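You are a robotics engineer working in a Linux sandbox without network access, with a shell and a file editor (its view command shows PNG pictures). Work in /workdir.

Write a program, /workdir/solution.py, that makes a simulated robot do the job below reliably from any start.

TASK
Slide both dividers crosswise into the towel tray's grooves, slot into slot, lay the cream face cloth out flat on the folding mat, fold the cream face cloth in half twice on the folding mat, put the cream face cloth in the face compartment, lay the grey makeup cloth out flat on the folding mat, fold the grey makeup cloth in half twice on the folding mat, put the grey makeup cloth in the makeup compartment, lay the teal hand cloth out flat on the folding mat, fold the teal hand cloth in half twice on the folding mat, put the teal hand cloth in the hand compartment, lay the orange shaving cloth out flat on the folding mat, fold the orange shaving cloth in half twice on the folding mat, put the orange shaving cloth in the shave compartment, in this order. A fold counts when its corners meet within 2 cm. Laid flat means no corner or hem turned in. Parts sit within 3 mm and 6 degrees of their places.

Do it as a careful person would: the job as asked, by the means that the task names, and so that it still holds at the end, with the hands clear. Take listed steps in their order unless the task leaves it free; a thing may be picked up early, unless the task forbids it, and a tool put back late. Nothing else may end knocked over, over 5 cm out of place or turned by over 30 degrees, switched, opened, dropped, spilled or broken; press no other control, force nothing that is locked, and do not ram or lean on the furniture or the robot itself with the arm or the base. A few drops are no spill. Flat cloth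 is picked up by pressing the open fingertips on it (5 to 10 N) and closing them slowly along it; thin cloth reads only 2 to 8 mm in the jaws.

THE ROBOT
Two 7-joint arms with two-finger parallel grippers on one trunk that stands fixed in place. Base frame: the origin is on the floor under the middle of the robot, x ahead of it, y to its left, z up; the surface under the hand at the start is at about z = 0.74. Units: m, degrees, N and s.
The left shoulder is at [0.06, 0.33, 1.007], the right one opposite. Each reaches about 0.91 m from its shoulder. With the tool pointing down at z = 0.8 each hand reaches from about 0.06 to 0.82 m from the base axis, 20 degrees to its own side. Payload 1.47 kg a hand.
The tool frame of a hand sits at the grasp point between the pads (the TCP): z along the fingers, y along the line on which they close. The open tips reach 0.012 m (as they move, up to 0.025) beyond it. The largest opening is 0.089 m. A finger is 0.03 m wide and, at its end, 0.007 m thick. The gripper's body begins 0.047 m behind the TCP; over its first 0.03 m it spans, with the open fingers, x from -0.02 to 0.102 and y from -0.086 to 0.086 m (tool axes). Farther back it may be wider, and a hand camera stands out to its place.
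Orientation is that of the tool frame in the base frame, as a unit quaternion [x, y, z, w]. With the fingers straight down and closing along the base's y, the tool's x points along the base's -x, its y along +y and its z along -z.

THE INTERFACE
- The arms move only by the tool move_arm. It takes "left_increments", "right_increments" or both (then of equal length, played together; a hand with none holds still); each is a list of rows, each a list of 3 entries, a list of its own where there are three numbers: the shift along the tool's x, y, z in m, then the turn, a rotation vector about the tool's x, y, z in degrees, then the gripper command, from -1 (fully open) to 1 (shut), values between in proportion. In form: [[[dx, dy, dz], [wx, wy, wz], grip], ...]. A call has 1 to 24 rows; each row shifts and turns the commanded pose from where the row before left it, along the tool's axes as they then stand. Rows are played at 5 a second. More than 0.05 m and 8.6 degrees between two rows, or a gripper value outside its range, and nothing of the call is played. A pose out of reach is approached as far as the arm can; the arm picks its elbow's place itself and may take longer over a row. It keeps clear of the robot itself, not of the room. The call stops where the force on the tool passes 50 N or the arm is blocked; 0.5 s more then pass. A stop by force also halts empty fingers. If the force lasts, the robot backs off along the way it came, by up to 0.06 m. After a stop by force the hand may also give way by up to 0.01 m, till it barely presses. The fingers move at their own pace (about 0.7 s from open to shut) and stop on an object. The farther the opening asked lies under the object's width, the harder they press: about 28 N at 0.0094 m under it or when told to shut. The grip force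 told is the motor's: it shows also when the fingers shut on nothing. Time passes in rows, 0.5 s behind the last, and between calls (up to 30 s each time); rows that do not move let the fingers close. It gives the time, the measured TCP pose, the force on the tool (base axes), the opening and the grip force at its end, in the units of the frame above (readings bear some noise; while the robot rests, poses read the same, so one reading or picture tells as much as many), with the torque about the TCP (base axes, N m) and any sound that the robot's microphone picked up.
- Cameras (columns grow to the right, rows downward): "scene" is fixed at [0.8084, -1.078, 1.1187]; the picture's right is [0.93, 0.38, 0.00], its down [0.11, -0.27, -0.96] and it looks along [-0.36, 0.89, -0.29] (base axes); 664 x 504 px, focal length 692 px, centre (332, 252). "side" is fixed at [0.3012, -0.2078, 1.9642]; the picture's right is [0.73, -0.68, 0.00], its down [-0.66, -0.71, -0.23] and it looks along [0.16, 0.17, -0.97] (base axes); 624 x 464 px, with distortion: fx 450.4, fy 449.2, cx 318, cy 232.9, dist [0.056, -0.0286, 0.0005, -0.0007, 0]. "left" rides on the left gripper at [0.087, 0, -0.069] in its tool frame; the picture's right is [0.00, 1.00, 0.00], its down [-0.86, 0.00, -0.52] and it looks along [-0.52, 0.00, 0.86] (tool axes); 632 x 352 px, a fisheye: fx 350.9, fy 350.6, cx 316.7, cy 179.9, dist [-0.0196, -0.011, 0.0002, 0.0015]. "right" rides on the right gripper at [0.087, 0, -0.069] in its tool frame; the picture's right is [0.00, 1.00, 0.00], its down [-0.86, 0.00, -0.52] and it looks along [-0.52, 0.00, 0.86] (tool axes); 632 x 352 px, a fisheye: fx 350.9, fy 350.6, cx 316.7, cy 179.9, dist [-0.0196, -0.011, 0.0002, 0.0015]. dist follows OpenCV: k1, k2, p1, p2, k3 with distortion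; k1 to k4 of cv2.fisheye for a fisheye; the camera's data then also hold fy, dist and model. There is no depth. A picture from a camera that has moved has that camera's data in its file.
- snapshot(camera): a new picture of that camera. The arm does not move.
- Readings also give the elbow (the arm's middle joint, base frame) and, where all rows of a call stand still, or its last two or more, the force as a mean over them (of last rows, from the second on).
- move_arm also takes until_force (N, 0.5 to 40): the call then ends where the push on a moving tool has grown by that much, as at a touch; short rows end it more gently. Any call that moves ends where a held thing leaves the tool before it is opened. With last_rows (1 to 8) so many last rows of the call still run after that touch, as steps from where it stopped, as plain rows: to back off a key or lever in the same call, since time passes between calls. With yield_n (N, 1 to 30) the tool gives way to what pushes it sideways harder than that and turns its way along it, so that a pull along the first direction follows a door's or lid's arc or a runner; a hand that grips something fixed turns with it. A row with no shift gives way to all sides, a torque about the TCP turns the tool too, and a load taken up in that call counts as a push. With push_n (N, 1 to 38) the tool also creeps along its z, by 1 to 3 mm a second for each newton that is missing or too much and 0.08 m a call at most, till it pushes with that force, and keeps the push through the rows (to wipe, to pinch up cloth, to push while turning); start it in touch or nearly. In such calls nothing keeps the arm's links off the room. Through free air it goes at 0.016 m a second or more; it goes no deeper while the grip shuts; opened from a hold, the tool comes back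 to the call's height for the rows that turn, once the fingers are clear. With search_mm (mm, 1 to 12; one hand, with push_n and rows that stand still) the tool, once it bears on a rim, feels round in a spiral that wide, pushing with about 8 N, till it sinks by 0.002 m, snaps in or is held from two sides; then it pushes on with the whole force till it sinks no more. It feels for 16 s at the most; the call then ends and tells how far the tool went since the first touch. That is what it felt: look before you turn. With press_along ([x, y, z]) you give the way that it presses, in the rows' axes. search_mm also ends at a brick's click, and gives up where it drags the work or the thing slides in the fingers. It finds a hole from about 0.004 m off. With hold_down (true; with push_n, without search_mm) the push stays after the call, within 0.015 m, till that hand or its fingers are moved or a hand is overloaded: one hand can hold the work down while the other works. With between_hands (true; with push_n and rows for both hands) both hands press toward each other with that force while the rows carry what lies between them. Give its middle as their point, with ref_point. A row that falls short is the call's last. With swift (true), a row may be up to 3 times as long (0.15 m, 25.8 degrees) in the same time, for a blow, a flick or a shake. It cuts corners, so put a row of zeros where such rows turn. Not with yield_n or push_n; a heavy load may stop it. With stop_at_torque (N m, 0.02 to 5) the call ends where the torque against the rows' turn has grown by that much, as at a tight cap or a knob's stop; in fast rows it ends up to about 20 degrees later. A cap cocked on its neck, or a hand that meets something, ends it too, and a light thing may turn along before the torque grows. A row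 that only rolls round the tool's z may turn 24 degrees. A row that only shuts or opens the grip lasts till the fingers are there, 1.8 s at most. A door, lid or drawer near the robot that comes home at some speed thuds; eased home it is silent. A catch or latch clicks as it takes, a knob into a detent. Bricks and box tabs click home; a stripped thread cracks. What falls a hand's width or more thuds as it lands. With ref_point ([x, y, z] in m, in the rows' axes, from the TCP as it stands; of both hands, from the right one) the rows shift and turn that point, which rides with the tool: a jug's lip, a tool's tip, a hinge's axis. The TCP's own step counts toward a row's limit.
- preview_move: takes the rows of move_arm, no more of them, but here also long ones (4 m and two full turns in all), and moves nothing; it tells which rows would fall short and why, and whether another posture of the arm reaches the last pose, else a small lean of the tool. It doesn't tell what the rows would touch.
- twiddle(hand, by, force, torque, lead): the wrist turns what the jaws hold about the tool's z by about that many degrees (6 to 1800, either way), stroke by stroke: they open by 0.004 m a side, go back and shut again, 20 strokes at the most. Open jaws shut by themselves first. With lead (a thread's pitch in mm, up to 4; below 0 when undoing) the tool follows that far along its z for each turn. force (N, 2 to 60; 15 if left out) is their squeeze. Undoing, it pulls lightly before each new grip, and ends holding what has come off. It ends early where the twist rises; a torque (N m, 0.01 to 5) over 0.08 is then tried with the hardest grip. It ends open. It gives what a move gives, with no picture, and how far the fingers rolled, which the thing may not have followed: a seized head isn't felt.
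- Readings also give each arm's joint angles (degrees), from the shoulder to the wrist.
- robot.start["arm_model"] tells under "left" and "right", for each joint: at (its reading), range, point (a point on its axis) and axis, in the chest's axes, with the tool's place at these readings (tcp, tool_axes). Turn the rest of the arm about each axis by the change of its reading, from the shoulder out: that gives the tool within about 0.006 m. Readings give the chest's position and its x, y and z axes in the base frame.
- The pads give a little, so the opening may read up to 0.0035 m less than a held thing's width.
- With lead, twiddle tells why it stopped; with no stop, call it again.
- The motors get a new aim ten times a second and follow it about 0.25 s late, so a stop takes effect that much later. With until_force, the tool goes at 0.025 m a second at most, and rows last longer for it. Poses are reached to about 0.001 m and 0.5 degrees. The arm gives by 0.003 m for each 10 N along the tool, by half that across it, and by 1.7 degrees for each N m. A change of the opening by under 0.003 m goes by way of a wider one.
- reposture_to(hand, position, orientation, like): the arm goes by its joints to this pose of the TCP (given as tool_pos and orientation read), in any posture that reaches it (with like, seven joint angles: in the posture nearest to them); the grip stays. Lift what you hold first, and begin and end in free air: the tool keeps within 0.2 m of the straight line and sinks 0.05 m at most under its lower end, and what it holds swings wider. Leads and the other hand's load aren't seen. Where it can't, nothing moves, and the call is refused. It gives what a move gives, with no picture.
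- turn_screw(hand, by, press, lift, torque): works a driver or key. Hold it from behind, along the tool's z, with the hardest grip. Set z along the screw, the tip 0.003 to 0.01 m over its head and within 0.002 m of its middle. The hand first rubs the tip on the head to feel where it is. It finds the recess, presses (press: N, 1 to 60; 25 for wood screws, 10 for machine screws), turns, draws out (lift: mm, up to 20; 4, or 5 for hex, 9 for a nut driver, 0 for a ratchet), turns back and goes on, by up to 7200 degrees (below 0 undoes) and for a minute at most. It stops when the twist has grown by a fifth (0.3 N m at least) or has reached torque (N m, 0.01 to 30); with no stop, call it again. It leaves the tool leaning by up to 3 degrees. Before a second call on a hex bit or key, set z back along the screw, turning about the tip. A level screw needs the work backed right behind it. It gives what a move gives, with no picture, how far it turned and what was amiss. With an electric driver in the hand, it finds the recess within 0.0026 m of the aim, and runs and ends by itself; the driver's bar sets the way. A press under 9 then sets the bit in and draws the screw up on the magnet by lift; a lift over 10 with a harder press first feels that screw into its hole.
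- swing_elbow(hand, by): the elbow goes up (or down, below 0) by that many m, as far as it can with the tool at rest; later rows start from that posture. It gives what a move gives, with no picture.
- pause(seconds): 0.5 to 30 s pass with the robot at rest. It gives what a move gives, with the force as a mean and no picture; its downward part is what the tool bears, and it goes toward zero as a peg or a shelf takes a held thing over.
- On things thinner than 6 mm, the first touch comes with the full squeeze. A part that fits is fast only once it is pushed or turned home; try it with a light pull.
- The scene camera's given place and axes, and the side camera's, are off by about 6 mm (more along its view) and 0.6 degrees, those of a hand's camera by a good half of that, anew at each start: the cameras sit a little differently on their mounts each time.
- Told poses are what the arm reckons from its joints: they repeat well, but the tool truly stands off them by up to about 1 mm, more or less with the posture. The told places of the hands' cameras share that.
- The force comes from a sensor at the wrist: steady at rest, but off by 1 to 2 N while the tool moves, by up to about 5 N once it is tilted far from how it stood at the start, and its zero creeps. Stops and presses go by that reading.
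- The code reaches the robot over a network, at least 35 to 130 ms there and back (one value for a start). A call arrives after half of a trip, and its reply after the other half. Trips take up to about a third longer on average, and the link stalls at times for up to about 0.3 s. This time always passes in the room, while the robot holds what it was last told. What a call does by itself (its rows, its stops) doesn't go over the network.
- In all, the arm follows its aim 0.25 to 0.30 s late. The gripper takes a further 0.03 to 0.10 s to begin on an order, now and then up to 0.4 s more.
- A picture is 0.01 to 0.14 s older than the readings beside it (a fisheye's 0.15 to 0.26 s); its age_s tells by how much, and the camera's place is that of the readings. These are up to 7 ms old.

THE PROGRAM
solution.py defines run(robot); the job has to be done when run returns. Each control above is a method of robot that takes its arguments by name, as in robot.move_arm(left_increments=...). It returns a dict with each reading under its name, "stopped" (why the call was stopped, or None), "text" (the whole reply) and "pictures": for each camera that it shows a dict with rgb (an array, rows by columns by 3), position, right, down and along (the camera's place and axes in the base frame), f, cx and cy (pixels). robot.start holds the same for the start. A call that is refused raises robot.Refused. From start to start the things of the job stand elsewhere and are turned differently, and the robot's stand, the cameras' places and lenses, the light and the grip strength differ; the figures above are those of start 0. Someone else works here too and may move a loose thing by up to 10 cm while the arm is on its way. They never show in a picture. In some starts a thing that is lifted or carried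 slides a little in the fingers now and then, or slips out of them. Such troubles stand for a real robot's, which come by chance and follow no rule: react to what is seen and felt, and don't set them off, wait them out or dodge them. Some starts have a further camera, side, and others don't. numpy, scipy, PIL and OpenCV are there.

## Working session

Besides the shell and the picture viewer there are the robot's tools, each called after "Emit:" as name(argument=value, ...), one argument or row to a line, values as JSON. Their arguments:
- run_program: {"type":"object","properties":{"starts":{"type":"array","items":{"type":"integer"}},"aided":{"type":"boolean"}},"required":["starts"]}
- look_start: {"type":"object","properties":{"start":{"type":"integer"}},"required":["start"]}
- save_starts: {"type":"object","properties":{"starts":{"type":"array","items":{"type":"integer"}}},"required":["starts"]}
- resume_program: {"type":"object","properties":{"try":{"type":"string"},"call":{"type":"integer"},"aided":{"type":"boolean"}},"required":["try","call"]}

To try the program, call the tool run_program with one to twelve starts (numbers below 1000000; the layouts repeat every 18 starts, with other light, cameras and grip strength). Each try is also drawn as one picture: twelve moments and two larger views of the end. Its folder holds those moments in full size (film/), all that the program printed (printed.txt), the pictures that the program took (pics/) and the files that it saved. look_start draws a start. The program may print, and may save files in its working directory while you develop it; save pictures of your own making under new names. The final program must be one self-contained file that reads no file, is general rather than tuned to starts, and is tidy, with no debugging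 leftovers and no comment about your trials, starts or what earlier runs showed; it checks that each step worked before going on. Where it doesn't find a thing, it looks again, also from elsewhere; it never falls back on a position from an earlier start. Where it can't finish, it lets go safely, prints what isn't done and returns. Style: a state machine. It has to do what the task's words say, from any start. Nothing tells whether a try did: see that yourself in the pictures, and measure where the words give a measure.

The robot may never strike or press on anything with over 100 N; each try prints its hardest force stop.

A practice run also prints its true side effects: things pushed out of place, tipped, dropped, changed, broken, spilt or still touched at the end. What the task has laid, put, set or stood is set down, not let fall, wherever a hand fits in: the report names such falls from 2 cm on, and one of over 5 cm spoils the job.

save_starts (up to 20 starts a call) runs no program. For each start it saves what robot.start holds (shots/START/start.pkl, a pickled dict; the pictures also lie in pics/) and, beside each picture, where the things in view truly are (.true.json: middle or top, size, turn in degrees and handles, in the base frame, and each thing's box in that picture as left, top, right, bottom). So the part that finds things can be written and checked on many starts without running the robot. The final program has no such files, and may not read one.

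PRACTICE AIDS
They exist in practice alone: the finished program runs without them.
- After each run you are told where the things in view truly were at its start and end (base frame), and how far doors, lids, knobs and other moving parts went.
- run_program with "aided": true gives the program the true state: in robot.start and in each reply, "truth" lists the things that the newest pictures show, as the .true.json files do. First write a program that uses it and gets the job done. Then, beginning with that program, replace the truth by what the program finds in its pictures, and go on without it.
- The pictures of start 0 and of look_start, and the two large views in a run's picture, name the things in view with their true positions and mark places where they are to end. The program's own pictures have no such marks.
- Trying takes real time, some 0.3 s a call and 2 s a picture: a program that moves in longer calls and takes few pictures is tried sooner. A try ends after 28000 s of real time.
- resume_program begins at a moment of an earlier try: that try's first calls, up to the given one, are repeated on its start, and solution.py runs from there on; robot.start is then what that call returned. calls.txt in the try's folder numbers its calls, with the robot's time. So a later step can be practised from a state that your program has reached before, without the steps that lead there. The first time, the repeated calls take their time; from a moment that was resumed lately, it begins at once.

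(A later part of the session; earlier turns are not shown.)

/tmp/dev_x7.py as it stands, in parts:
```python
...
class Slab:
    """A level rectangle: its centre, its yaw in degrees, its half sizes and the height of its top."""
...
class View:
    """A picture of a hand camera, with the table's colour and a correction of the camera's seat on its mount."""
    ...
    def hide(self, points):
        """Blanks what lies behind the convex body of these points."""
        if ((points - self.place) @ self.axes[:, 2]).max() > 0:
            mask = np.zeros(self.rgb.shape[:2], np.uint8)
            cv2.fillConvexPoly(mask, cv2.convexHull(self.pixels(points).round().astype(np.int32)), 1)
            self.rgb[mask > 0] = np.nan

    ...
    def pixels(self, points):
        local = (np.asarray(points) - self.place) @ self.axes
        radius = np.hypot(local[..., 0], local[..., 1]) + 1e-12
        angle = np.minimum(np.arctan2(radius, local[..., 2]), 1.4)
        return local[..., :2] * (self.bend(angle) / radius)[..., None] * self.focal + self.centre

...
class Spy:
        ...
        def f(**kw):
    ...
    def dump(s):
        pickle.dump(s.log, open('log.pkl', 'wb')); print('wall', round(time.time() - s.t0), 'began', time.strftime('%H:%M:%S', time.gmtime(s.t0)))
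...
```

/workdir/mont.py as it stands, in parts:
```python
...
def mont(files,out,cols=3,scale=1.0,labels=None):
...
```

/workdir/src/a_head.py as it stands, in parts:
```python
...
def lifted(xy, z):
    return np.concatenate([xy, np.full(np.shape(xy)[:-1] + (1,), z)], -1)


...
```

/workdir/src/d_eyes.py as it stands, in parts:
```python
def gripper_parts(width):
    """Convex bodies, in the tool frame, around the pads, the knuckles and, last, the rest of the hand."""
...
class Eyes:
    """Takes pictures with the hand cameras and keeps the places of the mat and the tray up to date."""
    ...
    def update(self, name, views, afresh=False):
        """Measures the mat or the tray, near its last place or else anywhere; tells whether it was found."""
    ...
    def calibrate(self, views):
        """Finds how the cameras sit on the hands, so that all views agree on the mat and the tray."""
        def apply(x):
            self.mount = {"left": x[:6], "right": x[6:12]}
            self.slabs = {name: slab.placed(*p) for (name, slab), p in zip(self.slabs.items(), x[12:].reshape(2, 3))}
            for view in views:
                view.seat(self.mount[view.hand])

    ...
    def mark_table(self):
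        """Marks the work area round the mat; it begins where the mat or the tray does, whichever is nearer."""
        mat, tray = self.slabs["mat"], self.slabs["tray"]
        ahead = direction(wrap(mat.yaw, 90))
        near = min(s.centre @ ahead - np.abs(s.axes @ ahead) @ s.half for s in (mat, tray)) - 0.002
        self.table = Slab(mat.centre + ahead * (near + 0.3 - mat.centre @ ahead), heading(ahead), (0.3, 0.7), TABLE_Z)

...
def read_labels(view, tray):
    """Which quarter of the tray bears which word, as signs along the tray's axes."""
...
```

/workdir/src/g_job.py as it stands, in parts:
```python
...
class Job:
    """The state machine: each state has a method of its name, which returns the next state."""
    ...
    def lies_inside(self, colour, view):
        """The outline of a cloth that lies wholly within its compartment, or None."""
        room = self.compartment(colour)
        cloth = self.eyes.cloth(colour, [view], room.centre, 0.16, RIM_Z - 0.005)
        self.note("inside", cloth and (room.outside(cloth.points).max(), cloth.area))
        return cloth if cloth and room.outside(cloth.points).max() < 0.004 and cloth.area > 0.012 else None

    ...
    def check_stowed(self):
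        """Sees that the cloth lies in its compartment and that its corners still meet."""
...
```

View /workdir/v/c.png

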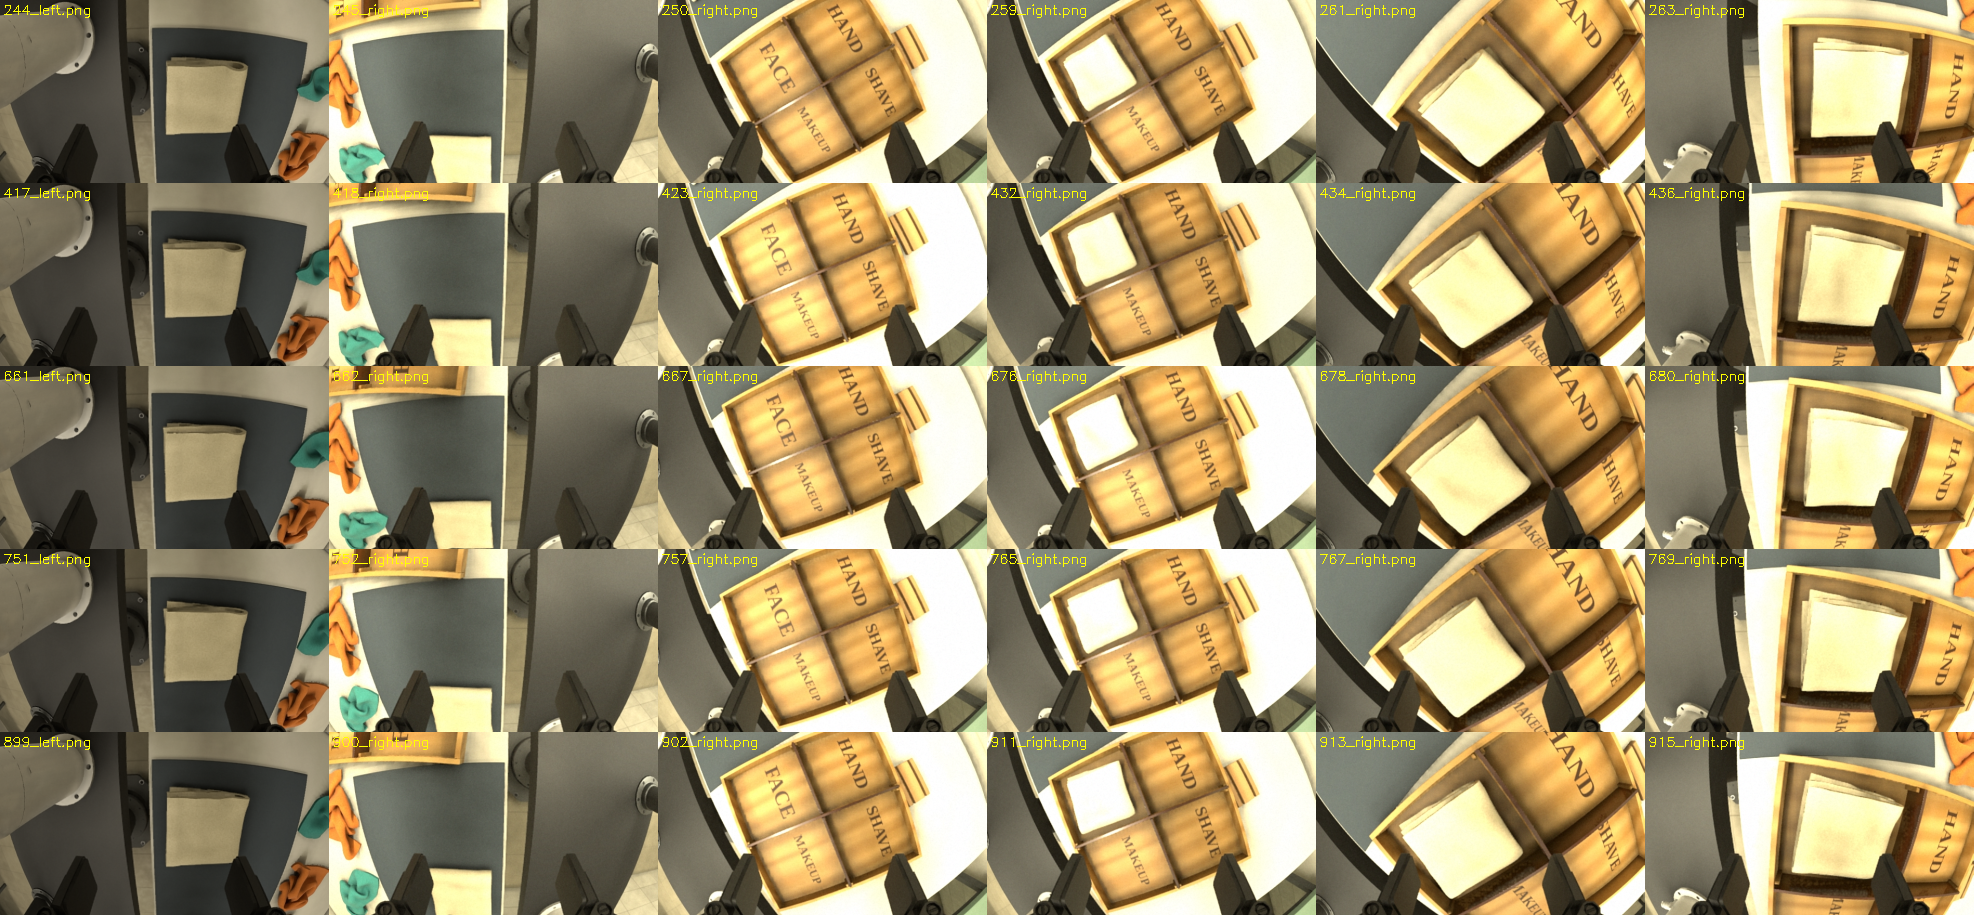

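```bash
cd /workdir; nproc; for d in runs/060_*; do echo $d $(wc -l < $d/calls.txt) $(ls $d/pics/*.png | wc -l) $(stat -c %y $d/pics/000_left.png | cut -c12-19) $(stat -c %y $d/film.png | cut -c12-19); done; sed -n 1,46p solution.py; sed -n 367,404p solution.py; sed -n 669,694p solution.py; sed -n 811,846p solution.py; sed -n 900,1042p solution.py; ls *.py | tr '\n' ' '; ls src
```

```text
2
runs/060_start4032 349 94 00:00:00 00:00:00
runs/060_start4033 400 106 00:00:00 00:00:00
runs/060_start4034 347 95 00:00:00 00:00:00
runs/060_start4035 486 121 00:00:00 00:00:00
runs/060_start4036 700 173 00:00:00 00:00:00
runs/060_start4037 1015 254 00:00:00 00:00:00
runs/060_start4038 642 182 00:00:00 00:00:00
runs/060_start4039 429 112 00:00:00 00:00:00
runs/060_start4040 695 182 00:00:00 00:00:00
runs/060_start4041 525 135 00:00:00 00:00:00
runs/060_start4042 690 161 00:00:00 00:00:00
runs/060_start4043 857 206 00:00:00 00:00:00
"""Fits the two dividers into the towel tray, then lays out, folds and stows the four cloths."""
import re
from collections import Counter
from contextlib import suppress
from enum import Enum, auto

import cv2
import numpy as np
from scipy import ndimage, optimize
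from scipy.spatial.transform import Rotation

HANDS = ("left", "right")
SIDE = {"left": 1, "right": -1}
FULL_OPEN, ARM_LENGTH, FOLDED_LENGTH, HAND_LENGTH = 0.089, 0.711, 0.215, 0.272
TABLE_Z, MAT_Z, FLOOR_Z, RIM_Z, DIVIDER_Z = 0.740, 0.743, 0.745, 0.780, 0.789
CLEAR_Z, FALLEN_Z = 0.85, 0.768
CAMERA_FROM_TIPS = (0.087, 0.0, -0.081)
SLABS = {"mat": ((0.1495, 0.1845), MAT_Z), "tray": ((0.1865, 0.1765), RIM_Z)}
SURFACES = {"mat": ("mat",), "tray": ("tray", "wall")}
DIVIDERS = {"short": 0.334, "long": 0.354}
DIVIDER_HEIGHT, GRIP_DEPTH, EDGE_GRIP, SWAY = 0.045, 0.021, 0.033, 0.003
GRIP_OFFSET = {"short": 0.0, "long": 0.025}
CLOTH_SIDE, CORNER_GAP, REFOLDS = 0.255, 0.0195, 6
COMPARTMENTS = {"cream": "face", "grey": "makeup", "teal": "hand", "orange": "shave"}

# Where a divider's leading end is dipped, try after try: ahead of its seat and to the left of it.
DIP_OFFSETS = ((-0.0035, -0.0016), (-0.0045, -0.0036), (-0.0045, 0.0), (-0.0028, -0.0016), (-0.005, -0.005),
               (-0.006, -0.0016), (-0.003, 0.0018))

# For each fold: how deep the hem is taken, how far beyond the fingertips it lies once smoothed out,
# and how far to the side it is laid to make up for the shift of the upper layers in the next step.
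HALF_DEPTH, HALF_OVERHANG, HALF_LEAD = 0.022, {"left": 0.006, "right": 0.010}, 0.009
QUARTER_DEPTH, QUARTER_OVERHANG, QUARTER_LEAD = 0.0345, 0.020, -0.0055

# For stowing: how deep and how far from its corners the folded cloth is taken, how far the hand leans as it lets go,
# and by how many degrees the cloth, held off its middle, trails askew.
STOW_DEPTH, STOW_OFFSET, STOW_LEAN, STOW_SKEW = 0.064, 0.028, 27, 9

# Colours relative to the table: log brightness, red over green, yellow over blue.
TONES = {
    "table": (-0.10, 0.00, 0.00), "mat": (-0.80, -0.11, -0.28), "tray": (-0.45, 0.22, 0.45),
    "cream": (-0.10, 0.03, 0.115), "grey": (-0.50, -0.025, -0.135), "teal": (-0.55, -0.67, -0.41),
    "orange": (-0.75, 0.55, 0.80), "wall": (-1.30, 0.37, 0.79), "divider": (-1.30, 0.19, 0.06),
}


class Grid:
    """A level raster: rows run along the yaw's direction and columns to its left."""

    def __init__(self, centre, half, z, cell=0.001, yaw=0.0):
        self.frame, self.cell = Slab(centre, yaw, np.broadcast_to(half, 2), z), cell
        shape = np.round(2 * self.frame.half / cell).astype(int) + 1
        self.xy = self.frame.at(np.stack(np.indices(shape), -1) * cell - self.frame.half)
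        self.points = np.dstack([self.xy, np.full(shape, z)])

    def disc(self, diameter):
        return cv2.getStructuringElement(cv2.MORPH_ELLIPSE, (int(diameter / self.cell) | 1,) * 2)

    def blob(self, mask, thinnest):
        """The largest part of a mask, without holes and without streaks thinner than the given width."""
        parts, count = ndimage.label(cv2.morphologyEx(mask.astype(np.uint8), cv2.MORPH_OPEN, self.disc(thinnest)))
        if count == 0:
            return np.zeros_like(mask)
        core = parts == 1 + np.argmax(np.bincount(parts.ravel())[1:])
        return ndimage.binary_fill_holes(mask & (cv2.dilate(core.astype(np.uint8), self.disc(thinnest)) > 0))

    def snug(self, mask, rgb):
        """The mask with its border moved to where the colour is halfway between those of its two sides."""
        def blur(image):
            return cv2.GaussianBlur(image, (0, 0), 0.004 / self.cell).reshape(image.shape)

        seen, rgb = np.isfinite(rgb[..., 0]), np.nan_to_num(rgb)
        sides = [cv2.erode((side & seen).astype(np.float32), self.disc(0.009))[..., None] for side in (mask, ~mask)]
        inner, outer = (blur(rgb * side) / (blur(side) + 1e-9) for side in sides)
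        border = (sum(sides) == 0) & (np.minimum(*map(blur, sides)) > 0.001)
        return np.where(border[..., 0] & seen, ((rgb - 0.45 * inner - 0.55 * outer) * (inner - outer)).sum(-1) > 0, mask)

    def area(self, mask):
        return mask.sum() * self.cell ** 2

    def outline(self, mask):
        """The border of a mask's largest part: points 1 mm apart, counter-clockwise."""
        contours = cv2.findContours(mask.astype(np.uint8), cv2.RETR_EXTERNAL, cv2.CHAIN_APPROX_NONE)[0]
        columns, rows = max(contours, key=cv2.contourArea)[:, 0].T
def top_hem(view, corner, along, outward, z, first):
    """A point and the direction of the innermost straight step down in brightness that runs toward a corner, or None."""
    way, across = np.arange(first, first + 0.036, 0.001), np.arange(-0.036, 0.014, 0.0005)
    slopes = np.linspace(-0.3, 0.3, 25)
    offsets = across + slopes[:, None, None] * (way - way.mean())[:, None]
    points = corner + way[:, None, None] * along + offsets[..., None] * outward
    rgb = view.sample(lifted(points.reshape(-1, len(across), 2), z)).reshape(*offsets.shape, 3)
    light = np.log(rgb @ np.median(np.nan_to_num(rgb[:, :, 0], nan=1), (0, 1)) ** 3).mean(1)
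    fine, coarse = (ndimage.gaussian_filter1d(light, width, order=1) for width in (1.5, 6))
    steps = np.nan_to_num(np.minimum(coarse - fine, -fine))
    found = np.flatnonzero((steps.max(0) > 0.018) & (steps.max(0) == ndimage.maximum_filter1d(steps.max(0), 9)))
    if not len(found):
        return None
    return corner + way.mean() * along + across[found[0]] * outward, along + slopes[steps[:, found[0]].argmax()] * outward


def top_corner(view, corner, ways, z):
    """The corner of a folded cloth's top layer, near that of its outline, from which the hems run two ways; or None."""
    for first in (0.02, 0.005):
        hems = [top_hem(view, corner, along, -inward, z, first) for along, inward in (ways, ways[::-1])]
        if None in hems:
            return None
        corner = meeting(*hems[0], *hems[1])
    return corner


class Outline:
    """The outline of a cloth as seen from above; cut holds the points where it runs out of sight."""

    def __init__(self, points, area, centre, cut):
        self.points, self.area, self.centre, self.cut = points, area, centre, cut

    def bends(self, reach, least):
        """The indices where the outline, followed over so many mm each way, turns most, and by at least this angle."""
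        ahead, behind = np.roll(self.points, -reach, 0) - self.points, self.points - np.roll(self.points, reach, 0)
        turn = wrap(np.degrees(np.arctan2(*ahead.T[::-1]) - np.arctan2(*behind.T[::-1])))
        return np.flatnonzero((turn > least) & (turn == ndimage.maximum_filter1d(turn, 2 * reach + 1, mode="wrap")))

    def corners(self):
        return [Corner(self.points, i) for i in self.bends(14, 32)
                if not len(self.cut) or np.linalg.norm(self.cut - self.points[i], axis=1).min() > 0.008]

    def farthest(self, way):
        return self.points[(self.points @ way).argmax()]

    def border(self, place, way):
        """Where the line through a place leaves the outline in a direction."""
        return self.points[((self.points - place) @ way - 3 * np.abs((self.points - place) @ left_of(way))).argmax()]

    def tips(self, yaw):
        """The corners of the layers that stick out at the near left of a folded cloth, the outermost first."""
        near = self.points[np.linalg.norm(self.points - self.farthest(direction(yaw + 135)), axis=1) < 0.04]
        return [near[(near @ direction(yaw + turn)).argmax()] for turn in (135, 110, 160)]

    def steps(self, yaw):
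        """The same, with every small step that a layer's corner makes in an outline seen from straight above."""
        outermost, steps = self.farthest(direction(yaw + 135)), self.points[self.bends(3, 22)]
        return [outermost, *steps[np.linalg.norm(steps - outermost, axis=1) < 0.033]]

    def stretch(self, first, last):
        return self.points[np.arange(first, first + (last - first) % len(self.points) + 1) % len(self.points)]

class Job:
    """The state machine: each state has a method of its name, which returns the next state."""

    def __init__(self, robot):
        self.robot = robot
        self.hands = Hands(robot)
        self.arms = self.hands.arms
        self.eyes = Eyes(robot, self.hands)
        self.todo = list(DIVIDERS) + list(COMPARTMENTS)
        self.visits, self.dips = Counter(), Counter()
        self.quarters, self.stands, self.places, self.gaps = {}, {}, {}, {}
        self.watched = self.watch_pose = self.mat_views = None
        self.cloth = self.pair = self.corners = self.frame = self.tops = self.handle = None
        self.spreads = self.slides = self.misses = self.off_middle = 0

    @property
    def item(self):
        return self.todo[0]

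    @property
    def mat(self):
        return self.eyes.slabs["mat"]

    @property
    def tray(self):
        return self.eyes.slabs["tray"]

    def run(self):
        state = State.SURVEY
        try:
            while state is not State.DONE:
                state = self.step(state)
        except Trouble as reason:
            left = [f"the {item} divider" if item in DIVIDERS else f"the {item} cloth" for item in self.todo]
            print("Not done:", ", ".join(left) or "the last check", "-", reason)
        finally:
            self.withdraw()

    def step(self, state):
        key = state, len(self.todo)
        self.visits[key] += 1
        if self.visits[key] > {State.INSPECT: 80, State.SPREAD: 45, State.PICK_UP_FALLEN: 60}.get(state, 24):
            raise Trouble(f"no success at the step {state.name.lower()}")
        try:
            return getattr(self, state.name.lower())()
        except (Interrupted, self.robot.Refused):
            return state if state in (State.SURVEY, State.REVIEW) else State.RECOVER

    def tries(self, state):
        return self.visits[state, len(self.todo)]

    def next_item(self):
        self.todo.pop(0)
        if not self.todo:
            return State.REVIEW
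        return State.TAKE_DIVIDER if self.item in DIVIDERS else State.CLEAR_MAT

    def withdraw(self):
        """Sets down what is still held and takes the hands clear."""
        hands = self.hands
        holding = [hand for hand in HANDS if self.hands.holds(hand)]
        with suppress(Interrupted):
            if holding and self.item in DIVIDERS:
                self.stand_on_mat(holding[0])
            elif holding:
                hands.move({hand: changed(hands.at[hand], z=MAT_Z + 0.03) for hand in holding}, until_force=8)
        hands.move({hand: changed(hands.at[hand], width=max(hands.at[hand][6], 0.025)) for hand in HANDS})
        hands.travel(**{hand: changed(hands.at[hand], z=max(hands.at[hand][2], 1.0)) for hand in HANDS})

    # ------------------------------------------------------------ looking

    def aside(self, hand):
        """Where a hand waits while the other one works on the mat."""
        return pose(self.mat.at(0.02, 0.42 * SIDE[hand]), 1.03, 60 * SIDE[hand], FULL_OPEN)

    def step_aside(self, hand):
        if not self.hands.arrived(hand, self.aside(hand)):
            self.hands.travel(**{hand: self.aside(hand)})

    def look_at_table(self, shift=(0.0, 0.0)):
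        return self.eyes.look(*HANDS, **{hand: shifted(SURVEY_POSES[hand], shift) for hand in HANDS})

    def look_at_mat(self, ahead=0.0, height=0.335):
        return self.eyes.look(*HANDS, **{hand: pose(self.mat.at(ahead, 0.125 * side), MAT_Z + height, 90 * side,
                                                    FULL_OPEN, (0, 8 * side)) for hand, side in SIDE.items()})

    def above_tray(self, az):
        return self.arms["right"].overhead(self.tray.centre + 0.02 * direction(az), 1.04, az, 25)

    def look_at_tray(self, az, **others):
        """Measures the tray from above with the right hand's camera, following it if it was moved."""
        width = 0 if self.hands.holds("right") else FULL_OPEN
        for _ in range(4):
            before = self.tray.centre
            view, = self.eyes.look("right", right=changed(self.above_tray(az), width=width), **others)
            if self.eyes.update("tray", [view]) and distance(before, self.tray.centre) < 0.02:
                return view
        raise Trouble("the tray isn't in sight")

    def beside_tray(self):
        """A pose from which the left hand's camera watches the tray."""
        return pose(self.tray.centre + (0, 0.30), 1.0, 90, FULL_OPEN, (0, -22))

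    def watch_tray(self):
        """The tray as the left hand's camera sees it, or None if it is far from its place."""
        misfit, seen = fit_slab(self.tray, "tray", [self.eyes.snap("left")])
        return seen if misfit < 0.012 and distance(seen.centre, self.tray.centre) < 0.018 else None

    def tray_stayed(self):
        before, now = self.watched, self.watch_tray()
        return before and now and distance(before.centre, now.centre) < 0.006 and abs(before.yaw - now.yaw) < 1.2

    def survey(self):
        for hand in sorted(HANDS, key=lambda h: SIDE[h] * self.hands.at[h][1]):
            self.hands.reposture(hand, SURVEY_POSES[hand])
        views = self.look_at_table(LOOK_SHIFTS[(self.tries(State.SURVEY) - 1) % len(LOOK_SHIFTS)])
        if not all(self.eyes.update(name, views, afresh=True) for name in SLABS):
            return State.SURVEY
        views += self.look_at_mat()
        views += self.eyes.look(*HANDS, left=self.arms["left"].overhead(self.mat.centre, 1.0, -80),
                                right=self.above_tray(-90))
        views += self.eyes.look("right", left=self.beside_tray(), right=self.above_tray(0))
        for az in (90, 150 + self.arms["right"].outward(self.tray.centre)):
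            views += self.eyes.look("right", right=self.above_tray(az))
        self.eyes.update("tray", views[-4:], afresh=True)
        self.eyes.calibrate(views)
        if any(fit_slab(slab, name, views)[0] > 0.003 for name, slab in self.eyes.slabs.items()):
            return State.SURVEY
        self.eyes.mark_table()
        self.quarters = read_labels(views[-3], self.tray)
        self.stands = dict.fromkeys(DIVIDERS, self.eyes.spot_dividers(views[:2]))
        self.note_cloths(views[:2])
        return State.TAKE_DIVIDER

    def note_cloths(self, views):
        grid = table_grid(0.76)
        rgb = composite(views, grid)
        for colour in COMPARTMENTS:
            blob = grid.blob(shows(rgb, colour) & (self.eyes.table.outside(grid.xy) < -0.01), 0.04)
            self.places[colour] = grid.xy[blob].mean(0) if blob.any() else None

    # ------------------------------------------------------------ dividers

cv.py e1.py e2.py e3.py ed.py f1v.py final_042.py final_049.py final_052.py final_060.py inhand.py insp.py last.py lay.py lib.py lint.py mk.py mk2.py mk3.py mont.py pics.py solution.py st.py t1.py t10.py t11.py t12.py t13.py t14.py t15.py t16.py t17.py t18.py t19.py t2.py t20.py t21.py t22.py t23.py t24.py t25.py t26.py t27.py t28.py t29.py t3.py t30.py t31.py t32.py t33.py t34.py t35.py t36.py t37.py t38.py t39.py t4.py t40.py t41.py t42.py t43.py t44.py t45.py t46.py t47.py t48.py t49.py t5.py t50.py t51.py t52.py t53.py t54.py t55.py t56.py t57.py t6.py t60.py t61.py t62.py t7.py t8.py t9.py tt.py unused.py a_head.py
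b_motion.py
base0.py
c_vision.py
d_eyes.py
dev.py
e_outline.py
g_job.py
kin.py
p1.py
p2.py
p3.py
p4.py
p5.py
p6.py
p7.py
p8.py
q.py
x1.py
x2.py
x3.py
x4.py
x5.py
x6.py
x7.py
x8.py
```

```bash
cd /workdir && cat runs/060_start4043/pics/263_right.json; sed -n 1408,1465p solution.py; sed -n 1271,1283p solution.py; cat b.sh; sed -n 236,256p runs/060_start4043/calls.txt
```

```text
{"position": [0.2821, -0.094, 0.9842], "right": [1.0, -0.0035, 0.0061], "down": [-0.0051, -0.9558, 0.2939], "along": [0.0049, -0.2939, -0.9558], "f": 350.9, "cx": 316.7, "cy": 179.9, "fy": 350.6, "dist": [-0.0196, -0.011, 0.0002, 0.0015], "model": "fisheye", "age_s": 0.174}    def draw_out(self):
        """Picks the cloth up by its plainest corner and trails it over the mat."""
        def worth(choice):
            corner, hand = choice
            lean = np.linalg.norm(self.arms[hand].lean(corner.tip))
            return (corner.merit - 0.012 * lean - (lean > 32) - (self.tray.outside(corner.tip) < 0.035)
                    - 0.003 * np.linalg.norm(self.trail_poses(hand, 0)[0][4:6])
                    + 0.02 * SIDE[hand] * np.sign(self.mat.local(corner.tip)[1]))

        if self.tray.outside(self.cloth.centre) < 0:
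            return State.FISH_OUT
        corners = self.cloth.corners() or [Corner(self.cloth.points, self.cloth.points[:, 0].argmax())]
        choices = sorted(((c, hand) for c in corners for hand in HANDS), key=worth, reverse=True)[:3]
        corner, hand = choices[self.misses // 2 % len(choices)]
        arm, place = self.arms[hand], corner.tip + 0.036 * corner.inward
        lean = arm.lean(place)
        az = arm.outward(place) if np.linalg.norm(lean) > 4 else arm.azimuth(place, heading(corner.inward), 180)
        return self.pull(hand, pose(place, self.ground(place), az, 0.05, lean), corner.inward)

    def fish_out(self):
        """Feels for a cloth that lies askew in the tray, where it is farthest from the walls, and takes it out."""
        inner = self.cloth.centre + 0.6 * (self.cloth.points - self.cloth.centre)
        room = np.minimum(np.abs(self.tray.outside(inner)), np.abs(self.tray.local(inner)).min(1))
        over = pose(inner[room.argmax()], CLEAR_Z, self.tray.yaw + 90 * (self.tries(State.FISH_OUT) % 2), 0.04)
        self.hands.travel(right=over)
        self.hands.move(dict(right=changed(over, z=FLOOR_Z), step=0.005), until_force=4)
        return self.pull("right", self.hands.at["right"], unit(self.cloth.centre - over[:2]))

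    def pull(self, hand, grip, inward):
        """Pinches the cloth near a corner, lifts it till it hangs free, and trails it over the mat."""
        arm, centre, az = self.arms[hand], self.cloth.centre, grip[3]
        self.step_aside(other(hand))
        self.pinch(**{hand: grip})
        way = (((grip[:2] + centre) / 2, 0.95), (centre + 0.4 * (self.mat.centre - centre), 1.12))
        if self.tray.outside(centre) < 0.05:
            way = (way[0], (centre, 1.15), (self.mat.at(0, -0.14), 1.15))
        self.hands.carry(*[{hand: pose(xy, z, az, 0, arm.lean(xy, z))} for xy, z in way])
        self.trail(hand, az + self.mat.yaw - 90 * SIDE[hand] - heading(inward))
        return State.OPEN_UP

    def ground(self, xy):
        return MAT_Z if self.mat.outside(xy) < 0.01 else TABLE_Z

    def trail_poses(self, hand, az):
        arm = self.arms[hand]
        way = [(self.mat.at(0.0, 0.04 + SIDE[hand] * y), MAT_Z + z)
               for y, z in ((-0.18, 0.375), (0.08, 0.06), (0.195, 0.03))]
        az = arm.outward(way[1][0]) + np.clip(wrap(az - arm.outward(way[1][0])), -135, 135)
        return [pose(xy, z, az, 0, arm.lean(xy, z)) for xy, z in way]

    def trail(self, hand, az):
        """Draws the hanging cloth down along the mat toward the hand's own side; its lowest corner trails behind."""
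        first, *rest = self.trail_poses(hand, az)
        self.hands.carry({hand: first}, swift=True)
        self.hands.carry(*[{hand: p, "step": 0.04} for p in rest])
        self.places[self.item], self.spreads = self.mat.at(0, 0.04), 0

    def open_up(self):
    def pinch(self, **poses):
        """Presses the open fingertips on the cloth and closes them along it; after a miss they begin farther apart."""
        hands = self.hands
        start = {hand: backed(changed(p, width=p[6] + 0.008 * min(self.misses, 2)), 0.010) for hand, p in poses.items()}
        shut = {hand: changed(p, width=0) for hand, p in start.items()}
        twisted = {hand: changed(p, az=p[3] + 1.5) for hand, p in shut.items()}
        closing = dict(start, rows=3), dict(twisted, rows=5), dict(shut, rows=3)
        pressed = hands.travel(**start) and hands.move(*closing, push_n=7)
        self.misses = 0 if pressed and all(map(hands.holds, poses)) else self.misses + 1
        if self.misses:
            raise Interrupted

    def scoop(self, edges, inward, depth, thickness, least):
#!/bin/sh
cd /workdir; if [ -n "$1" ]; then cat src/[a-z]_*.py src/dev.py src/q.py src/$1.py > solution.py; else cat src/[a-z]_*.py | sed -e '/^ *self\.note(/d' -e '/^    def note(self/,+2d' > solution.py; fi; python lint.py
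236 496.1 s move_arm
237 498.8 s move_arm
238 501.3 s move_arm
239 503.1 s move_arm
240 507.2 s move_arm
241 509.9 s move_arm
242 510.0 s snapshot
243 512.4 s move_arm
244 516.4 s move_arm
245 516.4 s snapshot
246 516.5 s snapshot
247 520.7 s move_arm
248 524.1 s move_arm
249 526.9 s move_arm
250 529.3 s move_arm
251 531.8 s move_arm
252 536.0 s move_arm
253 537.9 s move_arm
254 538.0 s snapshot
255 540.5 s move_arm
256 543.3 s move_arm
```

```bash
cd /workdir && cat > t70.py <<'EOF'
import sys,glob,json,importlib,pickle,os,cv2,numpy as np
from scipy.spatial.transform import Rotation
from mont import mont
CT=np.column_stack([[0,1,0],[-0.856,0,-0.517],[-0.517,0,0.856]])
def load(f):
    p=json.load(open(f[:-4]+'.json')); p={k:(np.array(v) if isinstance(v,list) else v) for k,v in p.items()}
    p['rgb']=cv2.imread(f)[...,::-1].copy(); return p
def mkview(S,eyes,f):
    hand=f[:-4].split('_')[-1]; p=load(f)
    if hand not in eyes.white:
        c=p['rgb'].reshape(-1,3); eyes.white[hand]=np.median(c[c.min(1)>=np.percentile(c.min(1),80)],0)
    v=S.View(p,eyes.white[hand],eyes.mount[hand]); v.hand=hand; v.file=f
    R=v.told*Rotation.from_matrix(CT).inv(); t=p['position']-R.apply([0.087,0,-0.069])
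    for part in S.gripper_parts(0.0887)[:-1]: v.hide(R.apply(part)+t)
    return v
def setup(S,d):
    fs=sorted([f for f in glob.glob(d+'/pics/*.png') if not os.path.basename(f).startswith('000')],key=lambda f:int(os.path.basename(f).split('_')[0]))
    eyes=S.Eyes(None,None)
    c='/tmp/cal_'+os.path.basename(d)+'.pkl'
    views=[mkview(S,eyes,f) for f in fs[:9]]
    if os.path.exists(c):
        m,sl=pickle.load(open(c,'rb')); eyes.mount=m; eyes.slabs={k:S.Slab(*v) for k,v in sl.items()}
    else:
        for n in S.SLABS: eyes.update(n,views[:2],afresh=True)
        eyes.update('tray',views[-4:],afresh=True); eyes.calibrate(views)
        pickle.dump((eyes.mount,{k:(s.centre,s.yaw,s.half,s.z) for k,s in eyes.slabs.items()}),open(c,'wb'))
    eyes.mark_table()
    return eyes,fs,S.read_labels(mkview(S,eyes,fs[6]),eyes.slabs['tray'])
def triples(fs):
    out=[]
    for a,b,c in zip(fs,fs[1:],fs[2:]):
        if all('right' in x for x in (a,b,c)):
            z=[json.load(open(x[:-4]+'.json')) for x in (b,c)]
            if all(abs(q['position'][2]-0.985)<0.007 and q['along'][2]<-0.93 for q in z) and abs(abs(z[0]['right'][0])-0.7)<0.1: out.append((a,b,c))
    return out
def check(S,eyes,quarters,tri,colour):
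    job=S.Job.__new__(S.Job); job.eyes=eyes; job.quarters=quarters; job.todo=[colour]; job.places={}; job.gaps={}; job.visits=S.Counter()
    vs=[mkview(S,eyes,f) for f in tri]; it=iter(vs[1:])
    def lat(az): eyes.update('tray',[vs[0]]); return vs[0]
    job.look_at_tray=lat; eyes.look=lambda *a,**k:[next(it)]
    outs=[]; ld=job.look_down
    def ld2(*a):
        r=ld(*a); outs.append(r); return r
    job.look_down=ld2
    st=job.check_stowed()
    return job,st,outs
def draw(S,job,outs):
    ims=[]
    for v,o in outs:
        im=cv2.resize(v.picture['rgb'][...,::-1].copy(),None,fx=2,fy=2)
        px=v.pixels(S.lifted(o.points,S.FLOOR_Z+0.012))*2+0.5
        cv2.polylines(im,[px.round().astype(np.int32)],True,(255,0,0),1)
        cv2.circle(im,tuple((v.pixels(S.lifted(job.handle[1],S.FLOOR_Z+0.022))*2).round().astype(int).tolist()),3,(0,0,255),-1)
        ims.append(im[:,300:1100])
    return ims
def allchecks(S,d):
    eyes,fs,q=setup(S,d)
    for tri in triples(fs):
        v=mkview(S,eyes,tri[0]); eyes.update('tray',[v])
        job=S.Job.__new__(S.Job); job.eyes=eyes; job.quarters=q
        cols=[c for c in S.COMPARTMENTS if job.lies_inside(c,v)]
        if cols: yield (tri,cols[-1],*check(S,eyes,q,tri,cols[-1]))
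        else: print('none inside',tri)
if __name__=='__main__':
    S=importlib.import_module(sys.argv[1]); ims=[];labs=[]
    for d in sys.argv[2:]:
        for tri,col,job,st,outs in allchecks(S,d):
            print(d[-4:],os.path.basename(tri[0]),col,st.name,round(1000*job.gaps.get(col,0),1),'white',job.eyes.white['right'])
            if col=='cream': ims+=draw(S,job,outs); labs+=[d[-4:]+' '+os.path.basename(t)[:4]+' %.1f'%(1000*job.gaps.get(col,0)) for t in tri[1:]]
    mont(ims[:16],'v/a.png',4,0.75,labs)
EOF
time python3 t70.py final_060 runs/060_start4043; cat mont.py
```

```text
4043 259_right.png cream UNFOLD 38.7 white [255. 255. 244.]
4043 432_right.png cream UNFOLD 25.7 white [255. 255. 244.]
4043 676_right.png cream UNFOLD 33.7 white [255. 255. 244.]
4043 765_right.png cream UNFOLD 41.4 white [255. 255. 244.]
4043 911_right.png cream UNFOLD 33.7 white [255. 255. 244.]
import sys,cv2,numpy as np
def mont(files,out,cols=3,scale=1.0,labels=None):
    ims=[]
    for i,f in enumerate(files):
        im=cv2.imread(f) if isinstance(f,str) else f.copy()
        im=cv2.resize(im,None,fx=scale,fy=scale,interpolation=cv2.INTER_AREA if scale<1 else cv2.INTER_CUBIC)
        t=labels[i] if labels else (f[-28:] if isinstance(f,str) else str(i))
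        cv2.putText(im,t,(3,14),0,0.45,(0,255,255),1)
        ims.append(im)
    h=max(i.shape[0] for i in ims);w=max(i.shape[1] for i in ims)
    rows=(len(ims)+cols-1)//cols
    M=np.zeros((rows*h,cols*w,3),np.uint8)
    for i,im in enumerate(ims):
        M[i//cols*h:i//cols*h+im.shape[0],i%cols*w:i%cols*w+im.shape[1]]=im
    cv2.imwrite(out,M)
if __name__=='__main__':
    mont(sys.argv[4:],sys.argv[1],int(sys.argv[2]),float(sys.argv[3]))
real	0m14.806s
user	0m15.356s
sys	0m0.755s
```

View /workdir/v/a.png

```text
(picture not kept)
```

```bash
cd /workdir; cat > t71.py <<'EOF'
import glob,os,cv2,numpy as np
seen=set()
for d in sorted(glob.glob('runs/0[3-6]*'),reverse=True):
    s=d.split('start')[-1]
    if s in seen: continue
    row=[]
    for f in ('005_left','006_right'):
        p=d+'/pics/'+f+'.png'
        if not os.path.exists(p): continue
        c=cv2.imread(p)[...,::-1].reshape(-1,3)
        top=c[c.min(1)>=np.percentile(c.min(1),80)]
        w=np.median(top,0)
        row.append((f[4:],w.astype(int).tolist(),round((top.max(1)>=250).mean(),2)))
    if row:
        seen.add(s)
        if any(max(r[1])>225 for r in row): print(d,row)
print(len(seen))
EOF
python3 t71.py; (python3 t70.py final_060 runs/060_start403[2-7] > /tmp/o1.txt & python3 t70.py final_060 runs/060_start403[89] runs/060_start404[0-2] > /tmp/o2.txt; wait); cat /tmp/o1.txt /tmp/o2.txt
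```

```text
runs/060_start4043 [('left', [167, 157, 131], np.float64(0.0)), ('right', [255, 255, 244], np.float64(1.0))]
runs/040_start3151 [('left', [201, 190, 162], np.float64(0.0)), ('right', [241, 233, 204], np.float64(0.3))]
runs/039_start3146 [('left', [181, 172, 146], np.float64(0.0)), ('right', [243, 229, 197], np.float64(0.41))]
128
4032 159_right.png cream NEXT_ITEM 16.0 white [159. 153. 136.]
4032 241_right.png grey NEXT_ITEM 14.4 white [159. 153. 136.]
4032 318_right.png teal NEXT_ITEM 16.2 white [159. 153. 136.]
4032 389_right.png orange NEXT_ITEM 17.5 white [159. 153. 136.]
4033 154_right.png cream NEXT_ITEM 18.3 white [166. 161. 150.]
4033 225_right.png grey NEXT_ITEM 11.5 white [166. 161. 150.]
4033 362_right.png teal NEXT_ITEM 16.0 white [166. 161. 150.]
4033 443_right.png orange NEXT_ITEM 16.5 white [166. 161. 150.]
4034 160_right.png cream NEXT_ITEM 12.0 white [174. 158. 135.]
4034 236_right.png grey NEXT_ITEM 16.1 white [174. 158. 135.]
4034 307_right.png teal NEXT_ITEM 14.0 white [174. 158. 135.]
4034 387_right.png orange NEXT_ITEM 15.3 white [174. 158. 135.]
4035 157_right.png cream NEXT_ITEM 17.8 white [192. 183. 164.]
4035 231_right.png grey NEXT_ITEM 14.7 white [192. 183. 164.]
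4035 375_right.png teal NEXT_ITEM 16.5 white [192. 183. 164.]
4035 442_right.png orange UNFOLD 32.0 white [192. 183. 164.]
4035 533_right.png orange NEXT_ITEM 15.4 white [192. 183. 164.]
4036 214_right.png cream UNFOLD 22.2 white [155. 147. 130.]
4036 376_right.png cream NEXT_ITEM 16.0 white [155. 147. 130.]
4036 457_right.png grey NEXT_ITEM 14.7 white [155. 147. 130.]
4036 686_right.png teal NEXT_ITEM 15.7 white [155. 147. 130.]
4036 756_right.png orange NEXT_ITEM 12.5 white [155. 147. 130.]
4037 170_right.png cream NEXT_ITEM 13.9 white [164. 161. 142.]
4037 241_right.png grey UNFOLD 33.7 white [164. 161. 142.]
4037 309_right.png grey NEXT_ITEM 14.7 white [164. 161. 142.]
4037 379_right.png teal UNFOLD 26.9 white [164. 161. 142.]
4037 499_right.png teal NEXT_ITEM 14.0 white [164. 161. 142.]
4037 572_right.png orange UNFOLD 43.5 white [164. 161. 142.]
4037 715_right.png orange UNFOLD 29.7 white [164. 161. 142.]
4037 822_right.png orange UNFOLD 24.0 white [164. 161. 142.]
4037 901_right.png orange UNFOLD 32.1 white [164. 161. 142.]
4037 970_right.png orange UNFOLD 23.7 white [164. 161. 142.]
4037 1078_right.png orange NEXT_ITEM 18.5 white [164. 161. 142.]
4038 354_right.png cream NEXT_ITEM 17.7 white [155. 153. 133.]
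4038 424_right.png grey NEXT_ITEM 15.7 white [155. 153. 133.]
4038 490_right.png teal NEXT_ITEM 12.4 white [155. 153. 133.]
4038 570_right.png orange UNFOLD 23.0 white [155. 153. 133.]
4038 628_right.png orange UNFOLD 21.0 white [155. 153. 133.]
4038 694_right.png orange NEXT_ITEM 12.4 white [155. 153. 133.]
4039 195_right.png cream NEXT_ITEM 17.0 white [204. 180. 153.]
4039 320_right.png grey NEXT_ITEM 16.0 white [204. 180. 153.]
4039 406_right.png teal NEXT_ITEM 17.7 white [204. 180. 153.]
4039 473_right.png orange NEXT_ITEM 12.3 white [204. 180. 153.]
4040 157_right.png cream UNFOLD 33.3 white [159. 150. 126.]
4040 361_right.png cream UNFOLD 20.3 white [159. 150. 126.]
4040 457_right.png cream NEXT_ITEM 13.4 white [159. 150. 126.]
4040 528_right.png grey NEXT_ITEM 14.0 white [159. 150. 126.]
4040 602_right.png teal UNFOLD 21.0 white [159. 150. 126.]
4040 671_right.png teal NEXT_ITEM 13.7 white [159. 150. 126.]
4040 750_right.png orange NEXT_ITEM 17.3 white [159. 150. 126.]
4041 196_right.png cream NEXT_ITEM 14.2 white [191. 177. 145.]
4041 269_right.png grey NEXT_ITEM 12.2 white [191. 177. 145.]
4041 354_right.png teal UNFOLD 23.2 white [191. 177. 145.]
4041 448_right.png teal UNFOLD 19.8 white [191. 177. 145.]
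4041 506_right.png teal NEXT_ITEM 16.8 white [191. 177. 145.]
4041 575_right.png orange NEXT_ITEM 12.6 white [191. 177. 145.]
4042 312_right.png cream UNFOLD 20.6 white [168. 157. 131.]
4042 382_right.png cream NEXT_ITEM 19.1 white [168. 157. 131.]
4042 535_right.png cream NEXT_ITEM 14.5 white [168. 157. 131.]
4042 607_right.png grey NEXT_ITEM 17.4 white [168. 157. 131.]
4042 678_right.png teal NEXT_ITEM 14.3 white [168. 157. 131.]
4042 744_right.png orange NEXT_ITEM 18.5 white [168. 157. 131.]
```

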